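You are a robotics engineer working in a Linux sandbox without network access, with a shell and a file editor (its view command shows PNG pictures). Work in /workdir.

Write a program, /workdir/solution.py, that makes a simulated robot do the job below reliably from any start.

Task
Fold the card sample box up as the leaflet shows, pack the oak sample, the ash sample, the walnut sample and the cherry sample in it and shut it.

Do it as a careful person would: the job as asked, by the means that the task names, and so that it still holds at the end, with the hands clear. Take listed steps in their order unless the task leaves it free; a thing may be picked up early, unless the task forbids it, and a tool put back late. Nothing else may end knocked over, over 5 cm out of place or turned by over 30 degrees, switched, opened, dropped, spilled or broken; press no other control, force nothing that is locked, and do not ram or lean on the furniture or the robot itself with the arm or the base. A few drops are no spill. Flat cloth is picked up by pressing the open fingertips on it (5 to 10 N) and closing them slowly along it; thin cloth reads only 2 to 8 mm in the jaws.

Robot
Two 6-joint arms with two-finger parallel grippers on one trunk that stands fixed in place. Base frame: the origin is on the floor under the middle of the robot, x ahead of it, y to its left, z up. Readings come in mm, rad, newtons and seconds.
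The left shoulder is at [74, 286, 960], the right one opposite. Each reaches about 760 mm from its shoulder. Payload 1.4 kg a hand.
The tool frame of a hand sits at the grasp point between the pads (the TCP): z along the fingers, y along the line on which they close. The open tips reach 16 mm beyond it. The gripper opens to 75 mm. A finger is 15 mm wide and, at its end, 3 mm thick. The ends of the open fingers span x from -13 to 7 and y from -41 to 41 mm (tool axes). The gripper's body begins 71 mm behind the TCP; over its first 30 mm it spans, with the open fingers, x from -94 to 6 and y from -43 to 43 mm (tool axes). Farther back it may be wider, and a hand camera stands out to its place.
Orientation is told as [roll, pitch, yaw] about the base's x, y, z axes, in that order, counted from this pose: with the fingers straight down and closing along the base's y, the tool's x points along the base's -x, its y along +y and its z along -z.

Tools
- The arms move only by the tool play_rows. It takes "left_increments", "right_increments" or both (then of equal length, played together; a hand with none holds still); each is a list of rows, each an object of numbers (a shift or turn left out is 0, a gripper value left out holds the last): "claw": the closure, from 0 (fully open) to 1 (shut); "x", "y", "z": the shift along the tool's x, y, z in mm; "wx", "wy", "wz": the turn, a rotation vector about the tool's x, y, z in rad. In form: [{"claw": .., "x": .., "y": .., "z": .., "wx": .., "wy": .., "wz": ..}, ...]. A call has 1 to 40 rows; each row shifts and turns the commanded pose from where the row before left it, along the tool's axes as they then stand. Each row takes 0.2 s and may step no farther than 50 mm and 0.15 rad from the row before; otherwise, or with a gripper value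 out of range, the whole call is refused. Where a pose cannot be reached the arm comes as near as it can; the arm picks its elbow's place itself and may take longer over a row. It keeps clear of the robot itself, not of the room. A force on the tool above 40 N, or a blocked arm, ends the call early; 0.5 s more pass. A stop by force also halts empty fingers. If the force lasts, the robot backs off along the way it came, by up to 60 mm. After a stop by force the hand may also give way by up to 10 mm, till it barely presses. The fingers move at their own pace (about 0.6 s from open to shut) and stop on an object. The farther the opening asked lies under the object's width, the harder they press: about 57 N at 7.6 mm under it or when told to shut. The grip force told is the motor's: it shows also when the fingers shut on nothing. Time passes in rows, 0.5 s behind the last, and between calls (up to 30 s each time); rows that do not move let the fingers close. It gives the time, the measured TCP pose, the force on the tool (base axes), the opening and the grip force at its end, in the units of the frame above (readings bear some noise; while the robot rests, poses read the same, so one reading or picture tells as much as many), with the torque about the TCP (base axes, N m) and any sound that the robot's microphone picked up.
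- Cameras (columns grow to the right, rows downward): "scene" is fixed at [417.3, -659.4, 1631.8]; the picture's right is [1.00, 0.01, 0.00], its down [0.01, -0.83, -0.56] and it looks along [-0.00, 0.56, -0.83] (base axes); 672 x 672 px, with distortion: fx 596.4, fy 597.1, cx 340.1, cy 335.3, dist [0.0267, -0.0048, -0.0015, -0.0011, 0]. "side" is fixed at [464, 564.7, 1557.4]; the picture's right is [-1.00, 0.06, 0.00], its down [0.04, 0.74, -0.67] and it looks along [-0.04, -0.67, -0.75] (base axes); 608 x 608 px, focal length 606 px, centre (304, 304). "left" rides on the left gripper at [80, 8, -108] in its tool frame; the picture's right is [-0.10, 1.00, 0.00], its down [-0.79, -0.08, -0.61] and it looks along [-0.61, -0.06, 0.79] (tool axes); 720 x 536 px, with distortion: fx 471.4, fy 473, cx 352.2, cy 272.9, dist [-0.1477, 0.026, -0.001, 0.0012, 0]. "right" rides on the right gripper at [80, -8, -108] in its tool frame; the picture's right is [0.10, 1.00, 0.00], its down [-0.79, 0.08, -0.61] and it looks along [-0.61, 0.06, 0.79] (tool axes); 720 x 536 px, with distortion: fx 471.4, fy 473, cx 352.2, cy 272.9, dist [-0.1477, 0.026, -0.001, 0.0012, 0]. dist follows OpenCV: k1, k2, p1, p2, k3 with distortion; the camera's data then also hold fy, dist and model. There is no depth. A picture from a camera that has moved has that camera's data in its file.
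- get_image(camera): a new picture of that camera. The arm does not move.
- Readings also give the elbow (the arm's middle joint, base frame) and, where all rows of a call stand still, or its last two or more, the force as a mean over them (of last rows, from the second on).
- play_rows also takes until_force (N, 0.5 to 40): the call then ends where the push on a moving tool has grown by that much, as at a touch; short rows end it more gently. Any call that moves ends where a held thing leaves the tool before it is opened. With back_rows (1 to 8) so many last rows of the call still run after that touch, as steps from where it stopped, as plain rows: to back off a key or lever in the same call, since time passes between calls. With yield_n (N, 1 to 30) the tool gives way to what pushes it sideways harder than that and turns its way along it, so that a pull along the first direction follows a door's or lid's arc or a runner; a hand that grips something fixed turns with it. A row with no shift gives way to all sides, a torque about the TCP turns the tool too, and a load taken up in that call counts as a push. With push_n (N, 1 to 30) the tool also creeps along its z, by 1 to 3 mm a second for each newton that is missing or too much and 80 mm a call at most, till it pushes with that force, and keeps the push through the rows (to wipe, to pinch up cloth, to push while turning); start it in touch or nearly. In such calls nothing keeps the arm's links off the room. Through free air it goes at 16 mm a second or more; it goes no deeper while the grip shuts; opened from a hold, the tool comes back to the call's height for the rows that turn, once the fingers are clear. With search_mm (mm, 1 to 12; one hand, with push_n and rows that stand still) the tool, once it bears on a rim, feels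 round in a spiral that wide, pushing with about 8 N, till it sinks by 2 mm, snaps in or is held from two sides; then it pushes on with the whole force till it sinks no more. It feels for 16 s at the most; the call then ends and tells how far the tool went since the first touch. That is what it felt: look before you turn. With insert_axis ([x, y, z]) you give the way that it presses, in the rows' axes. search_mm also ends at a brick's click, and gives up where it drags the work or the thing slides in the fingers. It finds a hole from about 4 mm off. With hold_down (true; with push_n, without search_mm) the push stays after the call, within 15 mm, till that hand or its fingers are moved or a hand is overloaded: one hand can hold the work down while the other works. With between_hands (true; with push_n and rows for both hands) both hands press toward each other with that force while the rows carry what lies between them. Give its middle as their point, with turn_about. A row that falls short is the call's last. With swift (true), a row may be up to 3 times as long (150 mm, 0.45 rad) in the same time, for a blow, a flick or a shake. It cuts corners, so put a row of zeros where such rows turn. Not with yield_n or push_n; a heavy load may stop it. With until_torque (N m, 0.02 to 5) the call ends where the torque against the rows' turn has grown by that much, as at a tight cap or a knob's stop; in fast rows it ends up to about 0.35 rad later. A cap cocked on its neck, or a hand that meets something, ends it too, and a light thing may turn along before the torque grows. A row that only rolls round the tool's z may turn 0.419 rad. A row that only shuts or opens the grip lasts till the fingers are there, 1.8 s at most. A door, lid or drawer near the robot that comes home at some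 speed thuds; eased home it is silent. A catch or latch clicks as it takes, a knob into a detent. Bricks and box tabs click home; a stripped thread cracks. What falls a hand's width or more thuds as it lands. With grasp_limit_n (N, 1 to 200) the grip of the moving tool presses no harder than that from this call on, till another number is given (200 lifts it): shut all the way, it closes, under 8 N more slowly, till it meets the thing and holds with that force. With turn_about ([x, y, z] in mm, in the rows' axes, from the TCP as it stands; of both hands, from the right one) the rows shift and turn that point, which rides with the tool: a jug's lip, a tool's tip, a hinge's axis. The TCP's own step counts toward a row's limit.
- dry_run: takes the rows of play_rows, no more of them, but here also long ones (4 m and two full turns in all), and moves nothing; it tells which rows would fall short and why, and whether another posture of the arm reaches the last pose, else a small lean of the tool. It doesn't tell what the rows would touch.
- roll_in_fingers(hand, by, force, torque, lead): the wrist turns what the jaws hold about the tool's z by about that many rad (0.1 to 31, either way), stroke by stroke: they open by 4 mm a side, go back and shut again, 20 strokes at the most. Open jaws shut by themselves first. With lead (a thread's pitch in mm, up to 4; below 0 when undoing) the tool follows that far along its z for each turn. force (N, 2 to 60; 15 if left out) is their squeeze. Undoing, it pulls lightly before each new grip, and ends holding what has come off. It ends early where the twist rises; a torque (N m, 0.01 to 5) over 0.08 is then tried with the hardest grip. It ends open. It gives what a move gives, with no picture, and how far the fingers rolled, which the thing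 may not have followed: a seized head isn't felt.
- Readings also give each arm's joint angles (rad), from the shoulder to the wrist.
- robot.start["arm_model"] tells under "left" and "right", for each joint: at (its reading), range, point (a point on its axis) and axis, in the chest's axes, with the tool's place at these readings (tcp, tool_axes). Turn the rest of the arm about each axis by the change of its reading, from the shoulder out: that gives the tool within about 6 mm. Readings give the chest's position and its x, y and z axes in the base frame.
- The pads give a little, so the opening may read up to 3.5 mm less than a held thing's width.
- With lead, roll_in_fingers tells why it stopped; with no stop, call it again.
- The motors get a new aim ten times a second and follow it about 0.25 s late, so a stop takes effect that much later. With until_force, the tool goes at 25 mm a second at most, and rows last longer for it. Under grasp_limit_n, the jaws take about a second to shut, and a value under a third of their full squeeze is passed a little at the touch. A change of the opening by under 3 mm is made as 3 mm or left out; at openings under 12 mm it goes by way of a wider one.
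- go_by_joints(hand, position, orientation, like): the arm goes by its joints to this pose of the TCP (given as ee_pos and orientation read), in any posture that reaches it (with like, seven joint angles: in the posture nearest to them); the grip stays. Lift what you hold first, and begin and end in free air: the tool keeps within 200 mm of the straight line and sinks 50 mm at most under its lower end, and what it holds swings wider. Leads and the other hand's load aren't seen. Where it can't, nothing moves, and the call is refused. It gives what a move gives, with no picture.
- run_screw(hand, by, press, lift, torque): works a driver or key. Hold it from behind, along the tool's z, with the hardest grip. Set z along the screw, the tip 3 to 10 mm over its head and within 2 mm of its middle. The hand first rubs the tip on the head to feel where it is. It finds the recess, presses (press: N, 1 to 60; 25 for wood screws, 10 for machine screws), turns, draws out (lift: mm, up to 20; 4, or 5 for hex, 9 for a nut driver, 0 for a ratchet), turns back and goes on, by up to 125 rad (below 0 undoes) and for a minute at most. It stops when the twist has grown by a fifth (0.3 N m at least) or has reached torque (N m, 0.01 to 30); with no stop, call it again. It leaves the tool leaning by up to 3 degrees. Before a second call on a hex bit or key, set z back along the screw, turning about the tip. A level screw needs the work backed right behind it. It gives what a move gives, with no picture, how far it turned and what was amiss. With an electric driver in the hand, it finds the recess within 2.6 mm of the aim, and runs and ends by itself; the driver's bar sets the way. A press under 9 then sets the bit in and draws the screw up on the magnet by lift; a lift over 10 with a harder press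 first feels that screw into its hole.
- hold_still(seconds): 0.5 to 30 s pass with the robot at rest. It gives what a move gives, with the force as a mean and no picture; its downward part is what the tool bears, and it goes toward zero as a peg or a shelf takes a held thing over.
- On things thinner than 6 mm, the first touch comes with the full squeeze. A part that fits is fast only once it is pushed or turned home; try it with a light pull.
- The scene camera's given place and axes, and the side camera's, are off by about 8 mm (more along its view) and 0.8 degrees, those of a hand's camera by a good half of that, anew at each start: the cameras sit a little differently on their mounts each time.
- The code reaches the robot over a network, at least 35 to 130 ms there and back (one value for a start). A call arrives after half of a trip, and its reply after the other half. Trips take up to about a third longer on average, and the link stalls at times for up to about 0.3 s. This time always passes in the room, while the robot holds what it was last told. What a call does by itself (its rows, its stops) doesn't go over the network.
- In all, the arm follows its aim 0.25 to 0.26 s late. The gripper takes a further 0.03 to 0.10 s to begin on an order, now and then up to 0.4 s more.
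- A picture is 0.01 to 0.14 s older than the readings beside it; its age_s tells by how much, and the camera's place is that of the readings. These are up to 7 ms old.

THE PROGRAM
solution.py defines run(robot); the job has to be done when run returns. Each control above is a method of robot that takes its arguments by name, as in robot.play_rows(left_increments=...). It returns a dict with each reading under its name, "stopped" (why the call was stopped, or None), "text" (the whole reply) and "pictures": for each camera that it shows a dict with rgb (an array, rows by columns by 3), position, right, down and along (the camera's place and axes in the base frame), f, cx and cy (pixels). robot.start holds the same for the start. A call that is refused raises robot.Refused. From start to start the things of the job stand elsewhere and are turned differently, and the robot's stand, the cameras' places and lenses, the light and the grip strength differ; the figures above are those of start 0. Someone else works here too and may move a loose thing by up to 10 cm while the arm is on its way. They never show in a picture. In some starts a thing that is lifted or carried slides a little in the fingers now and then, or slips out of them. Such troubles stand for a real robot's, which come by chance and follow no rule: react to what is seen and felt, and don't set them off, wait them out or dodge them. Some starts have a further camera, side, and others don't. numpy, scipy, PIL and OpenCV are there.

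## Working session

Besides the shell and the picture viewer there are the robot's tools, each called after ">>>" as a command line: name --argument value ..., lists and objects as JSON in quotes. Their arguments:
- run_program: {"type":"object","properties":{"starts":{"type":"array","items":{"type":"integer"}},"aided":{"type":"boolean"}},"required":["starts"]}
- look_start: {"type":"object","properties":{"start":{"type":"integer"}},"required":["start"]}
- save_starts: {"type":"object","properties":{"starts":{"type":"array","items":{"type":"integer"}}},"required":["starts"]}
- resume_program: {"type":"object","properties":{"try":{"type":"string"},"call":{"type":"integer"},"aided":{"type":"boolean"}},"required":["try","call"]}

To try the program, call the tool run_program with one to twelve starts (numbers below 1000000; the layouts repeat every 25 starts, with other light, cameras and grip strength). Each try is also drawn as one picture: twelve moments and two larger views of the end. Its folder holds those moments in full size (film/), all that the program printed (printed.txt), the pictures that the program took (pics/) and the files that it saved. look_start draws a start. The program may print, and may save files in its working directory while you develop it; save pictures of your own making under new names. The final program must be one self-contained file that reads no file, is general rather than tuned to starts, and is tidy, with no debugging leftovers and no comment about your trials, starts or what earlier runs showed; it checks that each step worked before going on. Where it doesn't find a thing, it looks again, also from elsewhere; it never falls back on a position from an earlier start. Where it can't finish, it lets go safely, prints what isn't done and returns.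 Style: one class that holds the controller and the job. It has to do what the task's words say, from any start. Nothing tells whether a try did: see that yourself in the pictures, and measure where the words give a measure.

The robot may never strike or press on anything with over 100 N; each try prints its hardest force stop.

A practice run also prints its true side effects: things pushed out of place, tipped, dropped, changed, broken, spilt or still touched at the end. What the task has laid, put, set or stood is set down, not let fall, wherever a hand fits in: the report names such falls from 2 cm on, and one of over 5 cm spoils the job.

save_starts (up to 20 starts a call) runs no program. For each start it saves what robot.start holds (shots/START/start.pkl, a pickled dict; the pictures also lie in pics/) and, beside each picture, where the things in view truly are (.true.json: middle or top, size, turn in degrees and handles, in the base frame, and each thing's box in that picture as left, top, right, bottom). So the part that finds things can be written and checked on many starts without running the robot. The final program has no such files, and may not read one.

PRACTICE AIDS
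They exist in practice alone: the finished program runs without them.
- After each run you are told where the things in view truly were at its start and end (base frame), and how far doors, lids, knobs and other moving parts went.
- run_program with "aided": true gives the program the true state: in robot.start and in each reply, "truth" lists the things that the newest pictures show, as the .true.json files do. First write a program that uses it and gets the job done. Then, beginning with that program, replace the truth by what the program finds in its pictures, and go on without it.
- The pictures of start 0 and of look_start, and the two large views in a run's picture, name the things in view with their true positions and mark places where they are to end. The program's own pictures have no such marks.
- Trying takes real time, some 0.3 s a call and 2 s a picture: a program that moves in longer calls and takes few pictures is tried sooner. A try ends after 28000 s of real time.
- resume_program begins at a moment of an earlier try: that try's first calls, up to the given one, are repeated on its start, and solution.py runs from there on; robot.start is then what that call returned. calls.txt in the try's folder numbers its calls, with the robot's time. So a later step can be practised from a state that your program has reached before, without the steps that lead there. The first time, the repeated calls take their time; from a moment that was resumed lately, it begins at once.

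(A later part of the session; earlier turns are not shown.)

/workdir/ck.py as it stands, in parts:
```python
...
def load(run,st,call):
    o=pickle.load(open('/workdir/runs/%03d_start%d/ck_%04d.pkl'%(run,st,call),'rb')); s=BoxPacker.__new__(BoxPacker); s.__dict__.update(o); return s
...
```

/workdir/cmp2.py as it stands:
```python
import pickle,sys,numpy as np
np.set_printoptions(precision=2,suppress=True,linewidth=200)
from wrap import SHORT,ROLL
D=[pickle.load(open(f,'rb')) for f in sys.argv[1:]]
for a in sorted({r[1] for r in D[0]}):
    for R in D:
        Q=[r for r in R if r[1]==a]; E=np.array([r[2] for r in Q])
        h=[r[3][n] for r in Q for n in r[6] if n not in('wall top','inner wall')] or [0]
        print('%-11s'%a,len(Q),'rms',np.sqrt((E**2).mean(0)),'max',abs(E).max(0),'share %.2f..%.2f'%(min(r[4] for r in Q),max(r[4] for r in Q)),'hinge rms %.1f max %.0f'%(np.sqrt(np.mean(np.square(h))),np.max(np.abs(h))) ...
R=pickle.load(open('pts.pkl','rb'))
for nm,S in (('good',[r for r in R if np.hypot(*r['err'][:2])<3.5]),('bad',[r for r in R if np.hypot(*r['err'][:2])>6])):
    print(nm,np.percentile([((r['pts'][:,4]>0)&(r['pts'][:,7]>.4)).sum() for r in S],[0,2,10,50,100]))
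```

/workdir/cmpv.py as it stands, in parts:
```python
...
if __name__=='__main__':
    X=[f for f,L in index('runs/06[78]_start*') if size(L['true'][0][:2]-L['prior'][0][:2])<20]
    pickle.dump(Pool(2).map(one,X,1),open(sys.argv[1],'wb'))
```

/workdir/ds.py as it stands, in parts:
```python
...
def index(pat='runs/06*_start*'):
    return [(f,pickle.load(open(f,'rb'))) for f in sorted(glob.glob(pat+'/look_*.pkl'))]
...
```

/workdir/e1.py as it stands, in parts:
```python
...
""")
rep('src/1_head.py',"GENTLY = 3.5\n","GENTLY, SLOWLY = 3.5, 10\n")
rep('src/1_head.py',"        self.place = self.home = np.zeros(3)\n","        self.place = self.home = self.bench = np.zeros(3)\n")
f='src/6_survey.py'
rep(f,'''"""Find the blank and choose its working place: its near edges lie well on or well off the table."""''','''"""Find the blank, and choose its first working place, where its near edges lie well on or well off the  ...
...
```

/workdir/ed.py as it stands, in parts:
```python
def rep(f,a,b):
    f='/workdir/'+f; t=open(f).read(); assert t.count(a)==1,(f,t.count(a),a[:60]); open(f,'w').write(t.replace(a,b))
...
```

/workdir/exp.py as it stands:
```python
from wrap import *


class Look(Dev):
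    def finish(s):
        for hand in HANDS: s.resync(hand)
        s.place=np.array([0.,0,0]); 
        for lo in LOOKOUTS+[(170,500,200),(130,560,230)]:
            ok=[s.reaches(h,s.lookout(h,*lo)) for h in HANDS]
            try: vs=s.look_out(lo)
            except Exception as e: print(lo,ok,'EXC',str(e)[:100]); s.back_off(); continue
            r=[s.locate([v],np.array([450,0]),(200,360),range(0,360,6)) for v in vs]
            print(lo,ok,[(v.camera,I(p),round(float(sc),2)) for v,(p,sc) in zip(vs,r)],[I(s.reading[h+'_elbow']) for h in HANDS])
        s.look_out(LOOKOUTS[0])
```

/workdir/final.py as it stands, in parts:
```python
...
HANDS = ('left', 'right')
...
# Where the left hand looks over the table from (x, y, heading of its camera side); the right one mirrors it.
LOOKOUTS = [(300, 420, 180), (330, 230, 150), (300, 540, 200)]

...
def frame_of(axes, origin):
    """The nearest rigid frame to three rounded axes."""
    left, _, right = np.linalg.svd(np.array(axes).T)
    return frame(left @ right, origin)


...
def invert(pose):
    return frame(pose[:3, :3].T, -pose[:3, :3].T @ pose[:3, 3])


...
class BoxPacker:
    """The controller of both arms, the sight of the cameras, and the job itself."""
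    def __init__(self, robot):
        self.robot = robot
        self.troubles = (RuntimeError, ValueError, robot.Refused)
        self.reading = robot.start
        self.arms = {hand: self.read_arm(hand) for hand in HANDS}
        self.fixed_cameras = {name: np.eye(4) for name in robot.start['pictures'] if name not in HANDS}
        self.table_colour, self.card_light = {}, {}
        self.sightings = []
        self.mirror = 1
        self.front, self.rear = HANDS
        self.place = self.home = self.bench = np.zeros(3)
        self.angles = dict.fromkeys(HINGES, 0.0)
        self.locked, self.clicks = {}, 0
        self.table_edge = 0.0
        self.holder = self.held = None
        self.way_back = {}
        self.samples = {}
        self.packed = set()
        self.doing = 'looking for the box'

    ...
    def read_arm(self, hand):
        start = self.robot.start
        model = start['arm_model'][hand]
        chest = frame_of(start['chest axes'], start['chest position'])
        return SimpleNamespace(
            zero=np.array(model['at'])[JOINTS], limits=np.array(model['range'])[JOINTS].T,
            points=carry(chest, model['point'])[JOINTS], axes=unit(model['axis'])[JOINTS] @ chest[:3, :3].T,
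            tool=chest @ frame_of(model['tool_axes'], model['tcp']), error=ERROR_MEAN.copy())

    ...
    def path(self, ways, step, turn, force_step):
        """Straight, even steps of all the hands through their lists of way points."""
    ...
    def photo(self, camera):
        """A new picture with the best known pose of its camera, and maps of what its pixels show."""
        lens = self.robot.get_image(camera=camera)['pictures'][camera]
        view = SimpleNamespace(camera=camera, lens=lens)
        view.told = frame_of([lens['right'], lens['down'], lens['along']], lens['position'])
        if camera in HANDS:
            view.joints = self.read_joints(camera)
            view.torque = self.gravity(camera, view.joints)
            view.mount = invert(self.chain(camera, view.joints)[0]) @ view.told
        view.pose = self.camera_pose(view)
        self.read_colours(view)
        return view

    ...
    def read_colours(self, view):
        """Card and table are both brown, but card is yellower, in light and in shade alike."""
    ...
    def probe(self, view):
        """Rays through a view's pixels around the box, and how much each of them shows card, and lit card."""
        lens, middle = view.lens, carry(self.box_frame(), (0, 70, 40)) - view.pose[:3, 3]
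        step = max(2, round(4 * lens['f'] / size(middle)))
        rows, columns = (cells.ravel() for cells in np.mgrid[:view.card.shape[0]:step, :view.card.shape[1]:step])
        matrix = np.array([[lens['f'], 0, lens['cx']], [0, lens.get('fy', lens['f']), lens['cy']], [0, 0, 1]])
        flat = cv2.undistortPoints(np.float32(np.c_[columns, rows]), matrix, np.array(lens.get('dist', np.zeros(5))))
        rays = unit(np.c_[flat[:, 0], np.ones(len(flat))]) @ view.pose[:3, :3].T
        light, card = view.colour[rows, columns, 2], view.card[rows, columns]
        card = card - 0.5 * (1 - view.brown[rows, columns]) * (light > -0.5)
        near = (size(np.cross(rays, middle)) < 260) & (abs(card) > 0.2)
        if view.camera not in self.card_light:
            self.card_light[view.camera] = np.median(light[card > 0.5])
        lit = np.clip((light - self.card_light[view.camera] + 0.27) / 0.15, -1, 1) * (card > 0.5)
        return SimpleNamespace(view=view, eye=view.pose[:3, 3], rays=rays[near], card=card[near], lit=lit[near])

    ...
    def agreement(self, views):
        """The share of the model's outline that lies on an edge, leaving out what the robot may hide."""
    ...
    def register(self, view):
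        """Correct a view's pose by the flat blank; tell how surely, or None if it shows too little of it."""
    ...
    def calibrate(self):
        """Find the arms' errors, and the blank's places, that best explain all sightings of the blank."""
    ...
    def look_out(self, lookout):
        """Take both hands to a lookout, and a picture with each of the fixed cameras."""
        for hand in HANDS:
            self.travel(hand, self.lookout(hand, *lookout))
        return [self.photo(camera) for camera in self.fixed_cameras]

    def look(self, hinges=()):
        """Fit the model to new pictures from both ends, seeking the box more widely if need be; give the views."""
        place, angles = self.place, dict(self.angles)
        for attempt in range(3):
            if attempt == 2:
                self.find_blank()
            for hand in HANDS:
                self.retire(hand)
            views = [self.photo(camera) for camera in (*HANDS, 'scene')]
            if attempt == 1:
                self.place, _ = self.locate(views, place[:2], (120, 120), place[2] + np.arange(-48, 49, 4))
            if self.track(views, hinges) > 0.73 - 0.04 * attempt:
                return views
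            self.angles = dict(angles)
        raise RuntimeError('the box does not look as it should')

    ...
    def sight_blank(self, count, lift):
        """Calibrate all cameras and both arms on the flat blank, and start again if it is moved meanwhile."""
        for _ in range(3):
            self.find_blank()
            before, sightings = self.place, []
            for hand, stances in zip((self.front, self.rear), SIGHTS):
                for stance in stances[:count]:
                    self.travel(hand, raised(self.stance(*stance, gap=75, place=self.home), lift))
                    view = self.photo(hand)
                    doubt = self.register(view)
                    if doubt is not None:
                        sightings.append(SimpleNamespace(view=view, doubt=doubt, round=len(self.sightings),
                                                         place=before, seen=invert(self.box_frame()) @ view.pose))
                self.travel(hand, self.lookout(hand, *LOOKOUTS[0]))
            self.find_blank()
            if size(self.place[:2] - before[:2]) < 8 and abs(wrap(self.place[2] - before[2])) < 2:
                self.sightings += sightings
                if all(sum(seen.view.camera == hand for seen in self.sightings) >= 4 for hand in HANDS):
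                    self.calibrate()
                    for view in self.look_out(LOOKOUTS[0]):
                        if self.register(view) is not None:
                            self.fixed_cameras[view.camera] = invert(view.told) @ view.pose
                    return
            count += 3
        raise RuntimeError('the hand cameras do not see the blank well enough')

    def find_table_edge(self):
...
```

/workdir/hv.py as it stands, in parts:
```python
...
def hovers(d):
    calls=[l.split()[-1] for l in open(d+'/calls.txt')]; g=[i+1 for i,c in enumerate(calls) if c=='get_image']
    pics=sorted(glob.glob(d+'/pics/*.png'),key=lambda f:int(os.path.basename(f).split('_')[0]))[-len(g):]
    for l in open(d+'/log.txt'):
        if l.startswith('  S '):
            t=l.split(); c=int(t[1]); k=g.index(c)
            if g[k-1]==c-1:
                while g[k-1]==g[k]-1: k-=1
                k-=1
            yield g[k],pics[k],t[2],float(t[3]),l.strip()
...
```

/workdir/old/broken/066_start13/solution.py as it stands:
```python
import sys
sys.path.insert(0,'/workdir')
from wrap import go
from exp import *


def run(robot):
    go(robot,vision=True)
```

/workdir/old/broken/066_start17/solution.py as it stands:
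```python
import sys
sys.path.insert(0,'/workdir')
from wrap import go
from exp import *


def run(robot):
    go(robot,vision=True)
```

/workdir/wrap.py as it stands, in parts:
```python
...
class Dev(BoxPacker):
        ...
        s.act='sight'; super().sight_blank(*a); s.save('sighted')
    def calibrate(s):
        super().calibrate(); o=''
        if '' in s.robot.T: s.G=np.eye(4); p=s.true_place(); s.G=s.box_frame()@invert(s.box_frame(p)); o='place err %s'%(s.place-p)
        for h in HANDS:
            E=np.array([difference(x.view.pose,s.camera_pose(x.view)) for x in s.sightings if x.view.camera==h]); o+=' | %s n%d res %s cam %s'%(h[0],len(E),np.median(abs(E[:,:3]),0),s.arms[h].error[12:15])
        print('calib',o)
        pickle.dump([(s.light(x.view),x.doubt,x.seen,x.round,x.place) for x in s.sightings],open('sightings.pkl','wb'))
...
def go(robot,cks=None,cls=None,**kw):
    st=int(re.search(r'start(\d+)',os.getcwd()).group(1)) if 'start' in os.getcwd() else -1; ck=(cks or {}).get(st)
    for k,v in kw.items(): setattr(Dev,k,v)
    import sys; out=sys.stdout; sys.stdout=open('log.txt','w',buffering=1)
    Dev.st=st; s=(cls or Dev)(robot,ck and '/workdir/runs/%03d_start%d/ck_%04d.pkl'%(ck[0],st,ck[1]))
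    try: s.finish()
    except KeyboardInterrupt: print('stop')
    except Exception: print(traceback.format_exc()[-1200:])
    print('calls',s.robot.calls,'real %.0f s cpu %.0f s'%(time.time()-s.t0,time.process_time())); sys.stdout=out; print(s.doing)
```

>>> run_program --starts '[216,205,28,229,210]' --aided true

```text
start 216: the program ran to its end; ended at 45 s after 26 calls; force stops 0; side effects: none; picture: runs/075_start216/film.png
truly, at the start (base frame, mm): card sample box middle [461.0, -120.0, 741.0], turned 138.0 degrees; oak sample middle [391.0, -466.0, 748.0], turned 53.0 degrees; card sample box inside top [460.0, -121.0, 743.0], turned 138.0 degrees; ash sample middle [557.0, -433.0, 748.0], turned -152.0 degrees; walnut sample middle [355.0, 116.0, 748.0], turned 178.0 degrees; cherry sample middle [472.0, 186.0, 748.0], turned -127.0 degrees; card sample box lid middle [329.0, -265.0, 741.0], turned to -0.0 degrees (shut 90.0, open 0.0); card sample box left lid wing middle [405.0, -338.0, 741.0], turned to 0.0 degrees (shut 90.0, open 0.0); card sample box lid flap middle [267.0, -332.0, 741.0], turned to 0.0 degrees (shut 90.0, open 0.0); card sample box back wall middle [393.0, -194.0, 741.0], turned to -0.0 degrees (shut 90.0, open 0.0); card sample box right lid wing middle [249.0, -196.0, 741.0], turned to 0.0 degrees (shut 90.0, open 0.0); card sample box left back ear middle [479.0, -272.0, 741.0], turned to 0.0 degrees (shut 90.0, open 0.0); card sample box right side middle [375.0, -42.0, 741.0], turned to 0.0 degrees (shut 90.0, open 0.0); card sample box right back ear middle [308.0, -116.0, 741.0], turned to 0.0 degrees (shut 90.0, open 0.0); card sample box right front ear middle [444.0, 34.0, 741.0], turned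 to -0.0 degrees (shut 90.0, open 0.0); card sample box left side middle [546.0, -198.0, 741.0], turned to 0.0 degrees (shut 90.0, open 0.0)
truly, at the end (base frame, mm): card sample box middle [461.0, -120.0, 741.0], turned 138.0 degrees; oak sample middle [391.0, -466.0, 748.0], turned 53.0 degrees; card sample box inside top [460.0, -121.0, 743.0], turned 138.0 degrees; ash sample middle [557.0, -433.0, 748.0], turned -152.0 degrees; walnut sample middle [355.0, 116.0, 748.0], turned 178.0 degrees; cherry sample middle [472.0, 186.0, 748.0], turned -127.0 degrees; card sample box lid flap middle [267.0, -332.0, 741.0], turned to 0.0 degrees (shut 90.0, open 0.0); card sample box left lid wing middle [405.0, -338.0, 741.0], turned to 0.0 degrees (shut 90.0, open 0.0); card sample box lid middle [329.0, -265.0, 741.0], turned to -0.0 degrees (shut 90.0, open 0.0); card sample box right lid wing middle [249.0, -196.0, 741.0], turned to 0.0 degrees (shut 90.0, open 0.0); card sample box left back ear middle [479.0, -272.0, 741.0], turned to 0.0 degrees (shut 90.0, open 0.0); card sample box back wall middle [393.0, -194.0, 741.0], turned to -0.0 degrees (shut 90.0, open 0.0); card sample box right back ear middle [308.0, -116.0, 741.0], turned to 0.0 degrees (shut 90.0, open 0.0); card sample box left side middle [546.0, -198.0, 741.0], turned to 0.0 degrees (shut 90.0, open 0.0)
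truly, parts that move: card sample box lid turns from 90 (shut) to 0 (open) degrees: -0 at the start, -0 to -0 on the way, -0 at the end; card sample box left lid wing turns from 90 (shut) to 0 (open) degrees: 0 at the start, 0 to 0 on the way, 0 at the end; card sample box lid flap turns from 90 (shut) to 0 (open) degrees: 0 at the start, 0 to 0 on the way, 0 at the end; card sample box back wall turns from 90 (shut) to 0 (open) degrees: -0 at the start, -0 to -0 on the way, -0 at the end; card sample box right lid wing turns from 90 (shut) to 0 (open) degrees: 0 at the start, 0 to 0 on the way, 0 at the end; card sample box left back ear turns from 90 (shut) to 0 (open) degrees: 0 at the start, 0 to 0 on the way, 0 at the end; card sample box right side turns from 90 (shut) to 0 (open) degrees: 0 at the start, 0 to 0 on the way, 0 at the end; card sample box right back ear turns from 90 (shut) to 0 (open) degrees: 0 at the start, 0 to 0 on the way, 0 at the end
looking for the box

start 205: the program ran to its end; ended at 46 s after 26 calls; force stops 0; side effects: none; picture: runs/075_start205/film.png
truly, at the start (base frame, mm): card sample box middle [461.0, -126.0, 741.0], turned -27.0 degrees; oak sample middle [586.0, -473.0, 748.0], turned 112.0 degrees; card sample box inside top [462.0, -125.0, 743.0], turned -27.0 degrees; ash sample middle [533.0, -374.0, 748.0], turned 38.0 degrees; walnut sample middle [405.0, 203.0, 748.0], turned 171.0 degrees; cherry sample middle [630.0, 284.0, 748.0], turned -57.0 degrees; card sample box left back ear middle [403.0, 15.0, 741.0], turned to 0.0 degrees (shut 90.0, open 0.0); card sample box left side middle [358.0, -74.0, 741.0], turned to 0.0 degrees (shut 90.0, open 0.0); card sample box left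 lid wing middle [457.0, 99.0, 741.0], turned to 0.0 degrees (shut 90.0, open 0.0); card sample box left front ear middle [312.0, -166.0, 741.0], turned to -0.0 degrees (shut 90.0, open 0.0); card sample box back wall middle [507.0, -36.0, 741.0], turned to -0.0 degrees (shut 90.0, open 0.0); card sample box lid middle [550.0, 49.0, 741.0], turned to 0.0 degrees (shut 90.0, open 0.0); card sample box front wall middle [416.0, -216.0, 741.0], turned to -0.0 degrees (shut 90.0, open 0.0); card sample box wall top middle [404.0, -241.0, 741.0], turned to -0.0 degrees (shut 90.0, open 0.0); card sample box inner wall middle [392.0, -265.0, 741.0], turned to 0.0 degrees (shut 90.0, open 0.0); card sample box lid flap middle [591.0, 131.0, 741.0], turned to 0.0 degrees (shut 90.0, open 0.0)
truly, at the end (base frame, mm): card sample box middle [461.0, -126.0, 741.0], turned -27.0 degrees; oak sample middle [586.0, -473.0, 748.0], turned 112.0 degrees; card sample box inside top [462.0, -125.0, 743.0], turned -27.0 degrees; ash sample middle [533.0, -374.0, 748.0], turned 38.0 degrees; walnut sample middle [405.0, 203.0, 748.0], turned 171.0 degrees; cherry sample middle [630.0, 284.0, 748.0], turned -57.0 degrees; card sample box inner wall middle [392.0, -265.0, 741.0], turned to 0.0 degrees (shut 90.0, open 0.0); card sample box wall top middle [404.0, -241.0, 741.0], turned to -0.0 degrees (shut 90.0, open 0.0); card sample box front wall middle [416.0, -216.0, 741.0], turned to -0.0 degrees (shut 90.0, open 0.0); card sample box left front ear middle [312.0, -166.0, 741.0], turned to -0.0 degrees (shut 90.0, open 0.0); card sample box right front ear middle [519.0, -269.0, 741.0], turned to -0.0 degrees (shut 90.0, open 0.0); card sample box left side middle [358.0, -74.0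, 741.0], turned to 0.0 degrees (shut 90.0, open 0.0); card sample box left lid wing middle [457.0, 99.0, 741.0], turned to 0.0 degrees (shut 90.0, open 0.0); card sample box right side middle [565.0, -178.0, 741.0], turned to 0.0 degrees (shut 90.0, open 0.0)
truly, parts that move: card sample box left back ear turns from 90 (shut) to 0 (open) degrees: 0 at the start, 0 to 0 on the way, 0 at the end; card sample box left side turns from 90 (shut) to 0 (open) degrees: 0 at the start, 0 to 0 on the way, 0 at the end; card sample box left lid wing turns from 90 (shut) to 0 (open) degrees: 0 at the start, 0 to 0 on the way, 0 at the end; card sample box left front ear turns from 90 (shut) to 0 (open) degrees: -0 at the start, -0 to -0 on the way, -0 at the end; card sample box back wall turns from 90 (shut) to 0 (open) degrees: -0 at the start, -0 to -0 on the way, -0 at the end; card sample box lid turns from 90 (shut) to 0 (open) degrees: 0 at the start, 0 to 0 on the way, 0 at the end; card sample box front wall turns from 90 (shut) to 0 (open) degrees: -0 at the start, -0 to -0 on the way, -0 at the end; card sample box wall top turns from 90 (shut) to 0 (open) degrees: -0 at the start, -0 to -0 on the way, -0 at the end
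looking for the box

start 28: the program ran to its end; ended at 44 s after 26 calls; force stops 0; side effects: none; picture: runs/075_start28/film.png
truly, at the start (base frame, mm): card sample box middle [392.0, -55.0, 741.0], turned 15.0 degrees; oak sample middle [589.0, -384.0, 748.0], turned 150.0 degrees; card sample box inside top [392.0, -53.0, 743.0], turned 15.0 degrees; ash sample middle [473.0, -299.0, 748.0], turned 1.0 degrees; walnut sample middle [297.0, 332.0, 748.0], turned -18.0 degrees; cherry sample middle [521.0, 434.0, 748.0], turned 94.0 degrees; card sample box lid middle [343.0, 135.0, 741.0], turned to -0.0 degrees (shut 90.0, open 0.0); card sample box left lid wing middle [240.0, 111.0, 741.0], turned to 0.0 degrees (shut 90.0, open 0.0); card sample box back wall middle [367.0, 43.0, 741.0], turned to -0.0 degrees (shut 90.0, open 0.0); card sample box left back ear middle [255.0, 13.0, 741.0], turned to 0.0 degrees (shut 90.0, open 0.0); card sample box lid flap middle [320.0, 223.0, 741.0], turned to 0.0 degrees (shut 90.0, open 0.0); card sample box right lid wing middle [444.0, 165.0, 741.0], turned to 0.0 degrees (shut 90.0, open 0.0); card sample box right back ear middle [479.0, 72.0, 741.0], turned to 0.0 degrees (shut 90.0, open 0.0); card sample box left side middle [281.0, -84.0, 741.0], turned to 0.0 degrees (shut 90.0, open 0.0); card sample box right side middle [504.0, -25.0, 741.0], turned to 0.0 degrees (shut 90.0, open 0.0); card sample box left front ear middle [307.0, -183.0, 741.0], turned to -0.0 degrees (shut 90.0, open 0.0)
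truly, at the end (base frame, mm): card sample box middle [392.0, -55.0, 741.0], turned 15.0 degrees; oak sample middle [589.0, -384.0, 748.0], turned 150.0 degrees; card sample box inside top [392.0, -53.0, 743.0], turned 15.0 degrees; ash sample middle [473.0, -299.0, 748.0], turned 1.0 degrees; walnut sample middle [297.0, 332.0, 748.0], turned -18.0 degrees; cherry sample middle [521.0, 434.0, 748.0], turned 94.0 degrees; card sample box lid flap middle [320.0, 223.0, 741.0], turned to 0.0 degrees (shut 90.0, open 0.0); card sample box left front ear middle [307.0, -183.0, 741.0], turned to -0.0 degrees (shut 90.0, open 0.0); card sample box inner wall middle [432.0, -205.0, 741.0], turned to -0.0 degrees (shut 90.0, open 0.0); card sample box wall top middle [425.0, -179.0, 741.0], turned to -0.0 degrees (shut 90.0, open 0.0); card sample box lid middle [343.0, 135.0, 741.0], turned to -0.0 degrees (shut 90.0, open 0.0); card sample box right lid wing middle [444.0, 165.0, 741.0], turned to 0.0 degrees (shut 90.0, open 0.0); card sample box front wall middle [418.0, -152.0, 741.0], turned to -0.0 degrees (shut 90.0, open 0.0); card sample box left lid wing middle [240.0, 111.0, 741.0], turned to 0.0 degrees (shut 90.0, open 0.0); card sample box left side middle [281.0, -84.0, 741.0], turned to 0.0 degrees (shut 90.0, open 0.0)
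truly, parts that move: card sample box lid turns from 90 (shut) to 0 (open) degrees: -0 at the start, -0 to -0 on the way, -0 at the end; card sample box left lid wing turns from 90 (shut) to 0 (open) degrees: 0 at the start, 0 to 0 on the way, 0 at the end; card sample box back wall turns from 90 (shut) to 0 (open) degrees: -0 at the start, -0 to -0 on the way, -0 at the end; card sample box left back ear turns from 90 (shut) to 0 (open) degrees: 0 at the start, 0 to 0 on the way, 0 at the end; card sample box lid flap turns from 90 (shut) to 0 (open) degrees: 0 at the start, 0 to 0 on the way, 0 at the end; card sample box right lid wing turns from 90 (shut) to 0 (open) degrees: 0 at the start, 0 to 0 on the way, 0 at the end; card sample box right back ear turns from 90 (shut) to 0 (open) degrees: 0 at the start, 0 to 0 on the way, 0 at the end; card sample box left side turns from 90 (shut) to 0 (open) degrees: 0 at the start, 0 to 0 on the way, 0 at the end
looking for the box

start 229: the program ran to its end; ended at 46 s after 26 calls; force stops 0; side effects: none; picture: runs/075_start229/film.png
truly, at the start (base frame, mm): card sample box middle [487.0, 102.0, 741.0], turned 168.0 degrees; oak sample middle [598.0, -271.0, 748.0], turned 45.0 degrees; card sample box inside top [486.0, 100.0, 743.0], turned 168.0 degrees; ash sample middle [300.0, -210.0, 748.0], turned 28.0 degrees; walnut sample middle [392.0, 334.0, 748.0], turned 158.0 degrees; cherry sample middle [515.0, 566.0, 748.0], turned -171.0 degrees; card sample box right lid wing middle [342.0, -71.0, 741.0], turned to 0.0 degrees (shut 90.0, open 0.0); card sample box right back ear middle [353.0, 28.0, 741.0], turned to 0.0 degrees (shut 90.0, open 0.0); card sample box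 right front ear middle [395.0, 226.0, 741.0], turned to -0.0 degrees (shut 90.0, open 0.0); card sample box lid middle [445.0, -90.0, 741.0], turned to 0.0 degrees (shut 90.0, open 0.0); card sample box right side middle [373.0, 126.0, 741.0], turned to 0.0 degrees (shut 90.0, open 0.0); card sample box back wall middle [465.0, 3.0, 741.0], turned to -0.0 degrees (shut 90.0, open 0.0); card sample box lid flap middle [426.0, -179.0, 741.0], turned to 0.0 degrees (shut 90.0, open 0.0); card sample box front wall middle [508.0, 200.0, 741.0], turned to -0.0 degrees (shut 90.0, open 0.0); card sample box wall top middle [514.0, 227.0, 741.0], turned to -0.0 degrees (shut 90.0, open 0.0); card sample box inner wall middle [519.0, 253.0, 741.0], turned to 0.0 degrees (shut 90.0, open 0.0)
truly, at the end (base frame, mm): card sample box middle [487.0, 102.0, 741.0], turned 168.0 degrees; oak sample middle [598.0, -271.0, 748.0], turned 45.0 degrees; ash sample middle [300.0, -210.0, 748.0], turned 28.0 degrees; walnut sample middle [392.0, 334.0, 748.0], turned 158.0 degrees; cherry sample middle [515.0, 566.0, 748.0], turned -171.0 degrees; card sample box right front ear middle [395.0, 226.0, 741.0], turned to -0.0 degrees (shut 90.0, open 0.0); card sample box lid flap middle [426.0, -179.0, 741.0], turned to 0.0 degrees (shut 90.0, open 0.0); card sample box inner wall middle [519.0, 253.0, 741.0], turned to 0.0 degrees (shut 90.0, open 0.0); card sample box wall top middle [514.0, 227.0, 741.0], turned to -0.0 degrees (shut 90.0, open 0.0); card sample box front wall middle [508.0, 200.0, 741.0], turned to -0.0 degrees (shut 90.0, open 0.0); card sample box right side middle [373.0, 126.0, 741.0], turned to 0.0 degrees (shut 90.0, open 0.0); card sample box right lid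 wing middle [342.0, -71.0, 741.0], turned to 0.0 degrees (shut 90.0, open 0.0); card sample box lid middle [445.0, -90.0, 741.0], turned to 0.0 degrees (shut 90.0, open 0.0)
truly, parts that move: card sample box right lid wing turns from 90 (shut) to 0 (open) degrees: 0 at the start, 0 to 0 on the way, 0 at the end; card sample box right back ear turns from 90 (shut) to 0 (open) degrees: 0 at the start, 0 to 0 on the way, 0 at the end; card sample box right front ear turns from 90 (shut) to 0 (open) degrees: -0 at the start, -0 to -0 on the way, -0 at the end; card sample box lid turns from 90 (shut) to 0 (open) degrees: 0 at the start, 0 to 0 on the way, 0 at the end; card sample box right side turns from 90 (shut) to 0 (open) degrees: 0 at the start, 0 to 0 on the way, 0 at the end; card sample box back wall turns from 90 (shut) to 0 (open) degrees: -0 at the start, -0 to -0 on the way, -0 at the end; card sample box lid flap turns from 90 (shut) to 0 (open) degrees: 0 at the start, 0 to 0 on the way, 0 at the end; card sample box front wall turns from 90 (shut) to 0 (open) degrees: -0 at the start, -0 to -0 on the way, -0 at the end
looking for the box

start 210: the program ran to its end; ended at 47 s after 26 calls; force stops 0; side effects: none; picture: runs/075_start210/film.png
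truly, at the start (base frame, mm): card sample box middle [463.0, -30.0, 741.0], turned -14.0 degrees; oak sample middle [412.0, -383.0, 748.0], turned -138.0 degrees; card sample box inside top [463.0, -28.0, 743.0], turned -14.0 degrees; ash sample middle [717.0, -310.0, 748.0], turned 111.0 degrees; walnut sample middle [605.0, 448.0, 748.0], turned -19.0 degrees; cherry sample middle [465.0, 336.0, 748.0], turned -115.0 degrees; card sample box left back ear middle [375.0, 96.0, 741.0], turned to 0.0 degrees (shut 90.0, open 0.0); card sample box left front ear middle [326.0, -101.0, 741.0], turned to -0.0 degrees (shut 90.0, open 0.0); card sample box inner wall middle [425.0, -180.0, 741.0], turned to 0.0 degrees (shut 90.0, open 0.0); card sample box wall top middle [431.0, -154.0, 741.0], turned to -0.0 degrees (shut 90.0, open 0.0); card sample box front wall middle [438.0, -127.0, 741.0], turned to -0.0 degrees (shut 90.0, open 0.0); card sample box left side middle [351.0, -1.0, 741.0], turned to 0.0 degrees (shut 90.0, open 0.0); card sample box left lid wing middle [409.0, 189.0, 741.0], turned to 0.0 degrees (shut 90.0, open 0.0); card sample box back wall middle [487.0, 68.0, 741.0], turned to -0.0 degrees (shut 90.0, open 0.0); card sample box right front ear middle [550.0, -157.0, 741.0], turned to -0.0 degrees (shut 90.0, open 0.0); card sample box lid middle [511.0, 161.0, 741.0], turned to 0.0 degrees (shut 90.0, open 0.0)
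truly, at the end (base frame, mm): card sample box middle [463.0, -30.0, 741.0], turned -14.0 degrees; oak sample middle [412.0, -383.0, 748.0], turned -138.0 degrees; card sample box inside top [463.0, -28.0, 743.0], turned -14.0 degrees; ash sample middle [717.0, -310.0, 748.0], turned 111.0 degrees; walnut sample middle [605.0, 448.0, 748.0], turned -19.0 degrees; cherry sample middle [465.0, 336.0, 748.0], turned -115.0 degrees; card sample box left lid wing middle [409.0, 189.0, 741.0], turned to 0.0 degrees (shut 90.0, open 0.0); card sample box inner wall middle [425.0, -180.0, 741.0], turned to 0.0 degrees (shut 90.0, open 0.0); card sample box lid flap middle [533.0, 249.0, 741.0], turned to 0.0 degrees (shut 90.0, open 0.0); card sample box wall top middle [431.0, -154.0, 741.0], turned to -0.0 degrees (shut 90.0, open 0.0); card sample box left front ear middle [326.0, -101.0, 741.0], turned to -0.0 degrees (shut 90.0, open 0.0); card sample box front wall middle [438.0, -127.0, 741.0], turned to -0.0 degrees (shut 90.0, open 0.0); card sample box left back ear middle [375.0, 96.0, 741.0], turned to 0.0 degrees (shut 90.0, open 0.0); card sample box lid middle [511.0, 161.0, 741.0], turned to 0.0 degrees (shut 90.0, open 0.0); card sample box right front ear middle [550.0, -157.0, 741.0], turned to -0.0 degrees (shut 90.0, open 0.0)
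truly, parts that move: card sample box left back ear turns from 90 (shut) to 0 (open) degrees: 0 at the start, 0 to 0 on the way, 0 at the end; card sample box left front ear turns from 90 (shut) to 0 (open) degrees: -0 at the start, -0 to -0 on the way, -0 at the end; card sample box inner wall turns from 90 (shut) to 0 (open) degrees: 0 at the start, 0 to 0 on the way, 0 at the end; card sample box wall top turns from 90 (shut) to 0 (open) degrees: -0 at the start, -0 to -0 on the way, -0 at the end; card sample box front wall turns from 90 (shut) to 0 (open) degrees: -0 at the start, -0 to -0 on the way, -0 at the end; card sample box left side turns from 90 (shut) to 0 (open) degrees: 0 at the start, 0 to 0 on the way, 0 at the end; card sample box left lid wing turns from 90 (shut) to 0 (open) degrees: 0 at the start, 0 to 0 on the way, 0 at the end; card sample box back wall turns from 90 (shut) to 0 (open) degrees: -0 at the start, -0 to -0 on the way, -0 at the end
looking for the box
```

```bash
cd /workdir && cp final.py solution.py; for d in runs/075_*; do echo $d; cut -c1-150 $d/log.txt; done
```

```text
runs/075_start205
(300, 420, 180) [True, True] [('scene', '[470,-132,66]', 0.28), ('side', '[454,-132,66]', 0.86)] ['[113,322,1221]', '[116,-324,1221]']
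(330, 230, 150) [True, True] [('scene', '[466,-128,66]', 0.66), ('side', '[454,-132,66]', 0.86)] ['[131,279,1218]', '[131,-279,1218]']
(300, 540, 200) [True, True] [('scene', '[466,-132,66]', 0.72), ('side', '[454,-132,66]', 0.85)] ['[150,381,1204]', '[151,-381,1204]']
(170, 500, 200) [True, True] [('scene', '[462,-132,66]', 0.85), ('side', '[454,-132,66]', 0.84)] ['[67,310,1224]', '[66,-308,1224]']
(130, 560, 230) [True, True] [('scene', '[462,-132,66]', 0.85), ('side', '[454,-132,66]', 0.84)] ['[79,356,1221]', '[80,-357,1221]']
calls 26 real 42 s cpu 3 s
runs/075_start210
(300, 420, 180) [True, True] [('scene', '[474,-24,78]', 0.59), ('side', '[474,-16,78]', 0.86)] ['[113,322,1221]', '[111,-321,1222]']
(330, 230, 150) [True, True] [('scene', '[474,-24,78]', 0.84), ('side', '[474,-16,78]', 0.86)] ['[130,279,1219]', '[129,-279,1219]']
(300, 540, 200) [True, True] [('scene', '[474,-28,78]', 0.75), ('side', '[474,-16,78]', 0.84)] ['[149,380,1205]', '[148,-380,1205]']
(170, 500, 200) [True, True] [('scene', '[474,-24,78]', 0.29), ('side', '[474,-16,78]', 0.83)] ['[67,309,1224]', '[66,-308,1224]']
(130, 560, 230) [True, True] [('scene', '[526,-176,72]', 0.03), ('side', '[474,-16,78]', 0.83)] ['[80,358,1221]', '[79,-356,1221]']
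calls 26 real 40 s cpu 3 s
runs/075_start216
(300, 420, 180) [True, True] [('scene', '[454,-92,228]', 0.07), ('side', '[462,-124,228]', 0.69)] ['[113,322,1221]', '[114,-323,1221]']
(330, 230, 150) [True, True] [('scene', '[454,-96,228]', 0.33), ('side', '[462,-124,228]', 0.91)] ['[130,279,1219]', '[130,-279,1219]']
(300, 540, 200) [True, True] [('scene', '[454,-96,228]', 0.84), ('side', '[462,-124,228]', 0.22)] ['[151,382,1204]', '[150,-380,1204]']
(170, 500, 200) [True, True] [('scene', '[454,-96,228]', 0.8), ('side', '[462,-124,228]', 0.91)] ['[66,309,1224]', '[66,-308,1224]']
(130, 560, 230) [True, True] [('scene', '[454,-96,228]', 0.79), ('side', '[462,-124,228]', 0.91)] ['[79,356,1221]', '[79,-356,1221]']
calls 26 real 43 s cpu 3 s
runs/075_start229
(300, 420, 180) [True, True] [('scene', '[490,116,258]', 0.56), ('side', '[486,108,258]', 0.15)] ['[115,323,1221]', '[114,-322,1221]']
(330, 230, 150) [True, True] [('scene', '[490,124,258]', 0.87), ('side', '[486,104,258]', 0.63)] ['[131,279,1219]', '[130,-279,1219]']
(300, 540, 200) [True, True] [('scene', '[490,124,258]', 0.41), ('side', '[486,108,258]', 0.76)] ['[150,380,1204]', '[150,-381,1204]']
(170, 500, 200) [True, True] [('scene', '[486,116,258]', 0.5), ('side', '[486,104,258]', 0.91)] ['[66,309,1224]', '[66,-309,1224]']
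(130, 560, 230) [True, True] [('scene', '[486,116,258]', 0.58), ('side', '[486,108,258]', 0.91)] ['[79,356,1221]', '[79,-355,1221]']
calls 26 real 44 s cpu 3 s
runs/075_start28
(300, 420, 180) [True, True] [('scene', '[358,60,282]', 0.28), ('side', '[394,-56,102]', 0.83)] ['[114,323,1221]', '[114,-323,1221]']
(330, 230, 150) [True, True] [('scene', '[406,-60,108]', 0.76), ('side', '[398,-56,102]', 0.65)] ['[131,279,1218]', '[129,-280,1219]']
(300, 540, 200) [True, True] [('scene', '[390,-60,108]', 0.29), ('side', '[394,-56,102]', 0.82)] ['[150,381,1204]', '[150,-381,1204]']
(170, 500, 200) [True, True] [('scene', '[406,-68,102]', 0.73), ('side', '[394,-56,102]', 0.81)] ['[67,309,1224]', '[66,-309,1224]']
(130, 560, 230) [True, True] [('scene', '[398,-64,102]', 0.8), ('side', '[394,-56,102]', 0.81)] ['[79,357,1221]', '[79,-356,1221]']
calls 26 real 42 s cpu 3 s
```

```bash
cd /workdir && python3 - <<'E'
from ed import *
rep('src/6_survey.py','''                    for view in self.look_out(LOOKOUTS[0]):
                        if self.register(view) is not None:
                            self.fixed_cameras[view.camera] = invert(view.told) @ view.pose
                    return
            count += 3
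        raise RuntimeError('the hand cameras do not see the blank well enough')
''','''                    self.calibrate_fixed_cameras()
                    return
            count += 3
        raise RuntimeError('the hand cameras do not see the blank well enough')

    def calibrate_fixed_cameras(self):
        """Correct each fixed camera by the blank, from a lookout where the arms leave enough of it in sight."""
        self.trusted = []
        for lookout in LOOKOUTS:
            for view in self.look_out(lookout):
                if view.camera not in self.trusted and self.register(view) is not None and self.agreement([view]) > 0.8:
                    self.fixed_cameras[view.camera] = invert(view.told) @ view.pose
                    self.card_light[view.camera] = np.median(view.colour[view.card > 0.5, 2])
                    self.trusted.append(view.camera)
            if len(self.trusted) == len(self.fixed_cameras):
                return
''')
rep('src/6_survey.py',"(*HANDS, 'scene')","(*HANDS, *self.trusted)")
rep('src/1_head.py',"LOOKOUTS = [(300, 420, 180), (330, 230, 150), (300, 540, 200)]","LOOKOUTS = [(300, 420, 180), (330, 230, 150), (300, 540, 200), (170, 500, 200)]")
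rep('src/1_head.py',"        self.table_colour, self.card_light = {}, {}\n","        self.trusted = []\n        self.table_colour, self.card_light = {}, {}\n")
rep('wrap.py',"    def calibrate(s):","    def calibrate_fixed_cameras(s):\n        n=s.robot.calls; super().calibrate_fixed_cameras(); print('edge trusted',s.trusted,s.robot.calls-n)\n    def calibrate(s):")
E
sh build.sh && awk 'length>120' final.py | wc -l && python3 - <<'E'
# offline: agreement of fixed cameras at the calibration picture; tracking with the hand cameras alone
import sys; sys.path.insert(0,'/workdir')
from ds import *
import json
o=[]
for d in sorted(glob.glob('runs/06[78]_start*')+glob.glob('runs/074_start*')):
    st={' '.join(l.split()[1:-1]):int(l.split()[0]) for l in open(d+'/steps.txt')}
    if 'sighted' not in st: continue
    s=final.BoxPacker.__new__(final.BoxPacker); s.__dict__.update(pickle.load(open(d+'/ck_%04d.pkl'%st['sighted'],'rb')))
    calls=[int(l.split()[0]) for l in open(d+'/calls.txt') if 'get_image' in l]
    pics=sorted(glob.glob(d+'/pics/*.png'),key=lambda f:int(os.path.basename(f).split('_')[0]))
    r=[]
    for c in (st['sighted']-1,st['sighted']):
        f=pics[calls.index(c)-len(calls)]; lens=json.load(open(f[:-3]+'json')); lens['rgb']=np.array(Image.open(f).convert('RGB'))
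        v=SimpleNamespace(camera=f[:-4].split('_')[-1],lens=lens); v.told=frame_of([lens['right'],lens['down'],lens['along']],lens['position']); v.pose=v.told.copy(); s.read_colours(v)
        ok=s.register(v) is not None; cl=np.median(v.colour[v.card>.5,2]); r.append('%s%.2f'%('' if ok else '!',s.agreement([v])))
        if v.camera in s.card_light: r[-1]+='(%+.2f)'%(cl-s.card_light[v.camera])
    o.append(d.split('start')[1]+':'+'/'.join(r))
print(' '.join(o))
E
sed -i 's/s,L,vs=get(f); p,A=L\[.true.\]; r=s.track(vs,L\[.hinges.\])/s,L,vs=get(f); vs=vs[:int(os.environ.get("NV",9))]; p,A=L["true"]; r=s.track(vs,L["hinges"])/; s/<20\]$/<20][::int(os.environ.get("EV",1))]/' cmpv.py && NV=2 EV=2 python3 cmpv.py cmp_two.pkl && python3 cmp2.py cmp_two.pkl | head -12
```

```text
0
0:0.95(+0.11)/0.97 10:0.77(+0.04)/0.97 13:0.95(+0.12)/0.98 15:0.92(+0.10)/0.91 17:0.97(+0.10)/0.96 27:0.98(+0.08)/0.97 30:0.94(+0.12)/0.98 31:0.96(+0.06)/0.97 18:0.97(+0.07)/0.97 20:0.98(+0.05)/0.93 21:0.97(-0.03)/0.98 22:0.98(+0.09)/0.95 24:0.89(+0.08)/0.99 28:0.85(+0.08)/0.97 33:!0.35(+0.07)/0.98 41:0.97(+0.07)/0.93 216:!0.05(-0.19)/0.99 229:0.99(+0.07)/0.40 233:0.96(+0.10)/0.75 243:0.96(+0.08)/0.97
break_back  8 rms [1.6 0.4 0.2] max [2.3 0.6 0.6] share 0.81..0.92 hinge rms 3.7 max 7
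fold_ear    36 rms [1.  0.8 0.2] max [2.  1.6 0.4] share 0.91..0.98 hinge rms 1.5 max 4
fold_flap   7 rms [0.6 0.5 0.3] max [1.2 0.8 0.5] share 0.86..0.92 hinge rms 1.1 max 2
fold_side   16 rms [0.8 0.7 0.2] max [1.3 1.2 0.3] share 0.92..0.97 hinge rms 0.8 max 1
fold_wing   16 rms [1.3 1.1 0.3] max [2.6 1.8 0.6] share 0.87..0.94 hinge rms 0.5 max 1
lock_front  8 rms [2.6 1.4 0.4] max [3.5 2.3 0.7] share 0.93..0.96 hinge rms 1.1 max 2
pinch       60 rms [1.  1.3 0.2] max [2.4 2.4 0.7] share 0.88..0.97 hinge rms 0.8 max 2
raise_back  8 rms [0.9 0.4 0.3] max [1.8 0.6 0.4] share 0.82..0.90 hinge rms 4.7 max 9
raise_front 9 rms [0.9 0.9 0.3] max [1.3 2.  0.6] share 0.86..0.96 hinge rms 9.6 max 21
right_side  16 rms [1.  1.3 0.2] max [1.5 2.  0.3] share 0.90..0.94 hinge rms 0.9 max 1
shut        10 rms [1.7 1.6 0.3] max [2.2 2.7 0.5] share 0.88..0.95 hinge rms 5.0 max 21
slide       21 rms [0.5 1.  0.2] max [1.  1.9 0.6] share 0.88..0.99 hinge rms 0.0 max 0
```

```bash
cd /workdir && python3 - <<'E'
from ed import *
rep('src/6_survey.py',"                    self.card_light[view.camera] = np.median(view.colour[view.card > 0.5, 2])\n","")
rep('src/3b_track.py',"""        if view.camera not in self.card_light:
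""","""        if view.camera not in self.card_light and (card > 0.5).any():
""")
rep('src/3b_track.py',"self.card_light[view.camera] + 0.27","self.card_light.get(view.camera, 0) + 0.27")
E
cat >> exp.py <<'E'


class OneCam(Dev):
    def __init__(s,robot,ck=None):
        super().__init__(robot,ck)
        if s.st in (216,205): s.fixed_cameras.pop('side',None)
E
sh mk.sh 'vision=True,cls=OneCam' && awk 'length>120' final.py | wc -l
```

```text
ok
0
```

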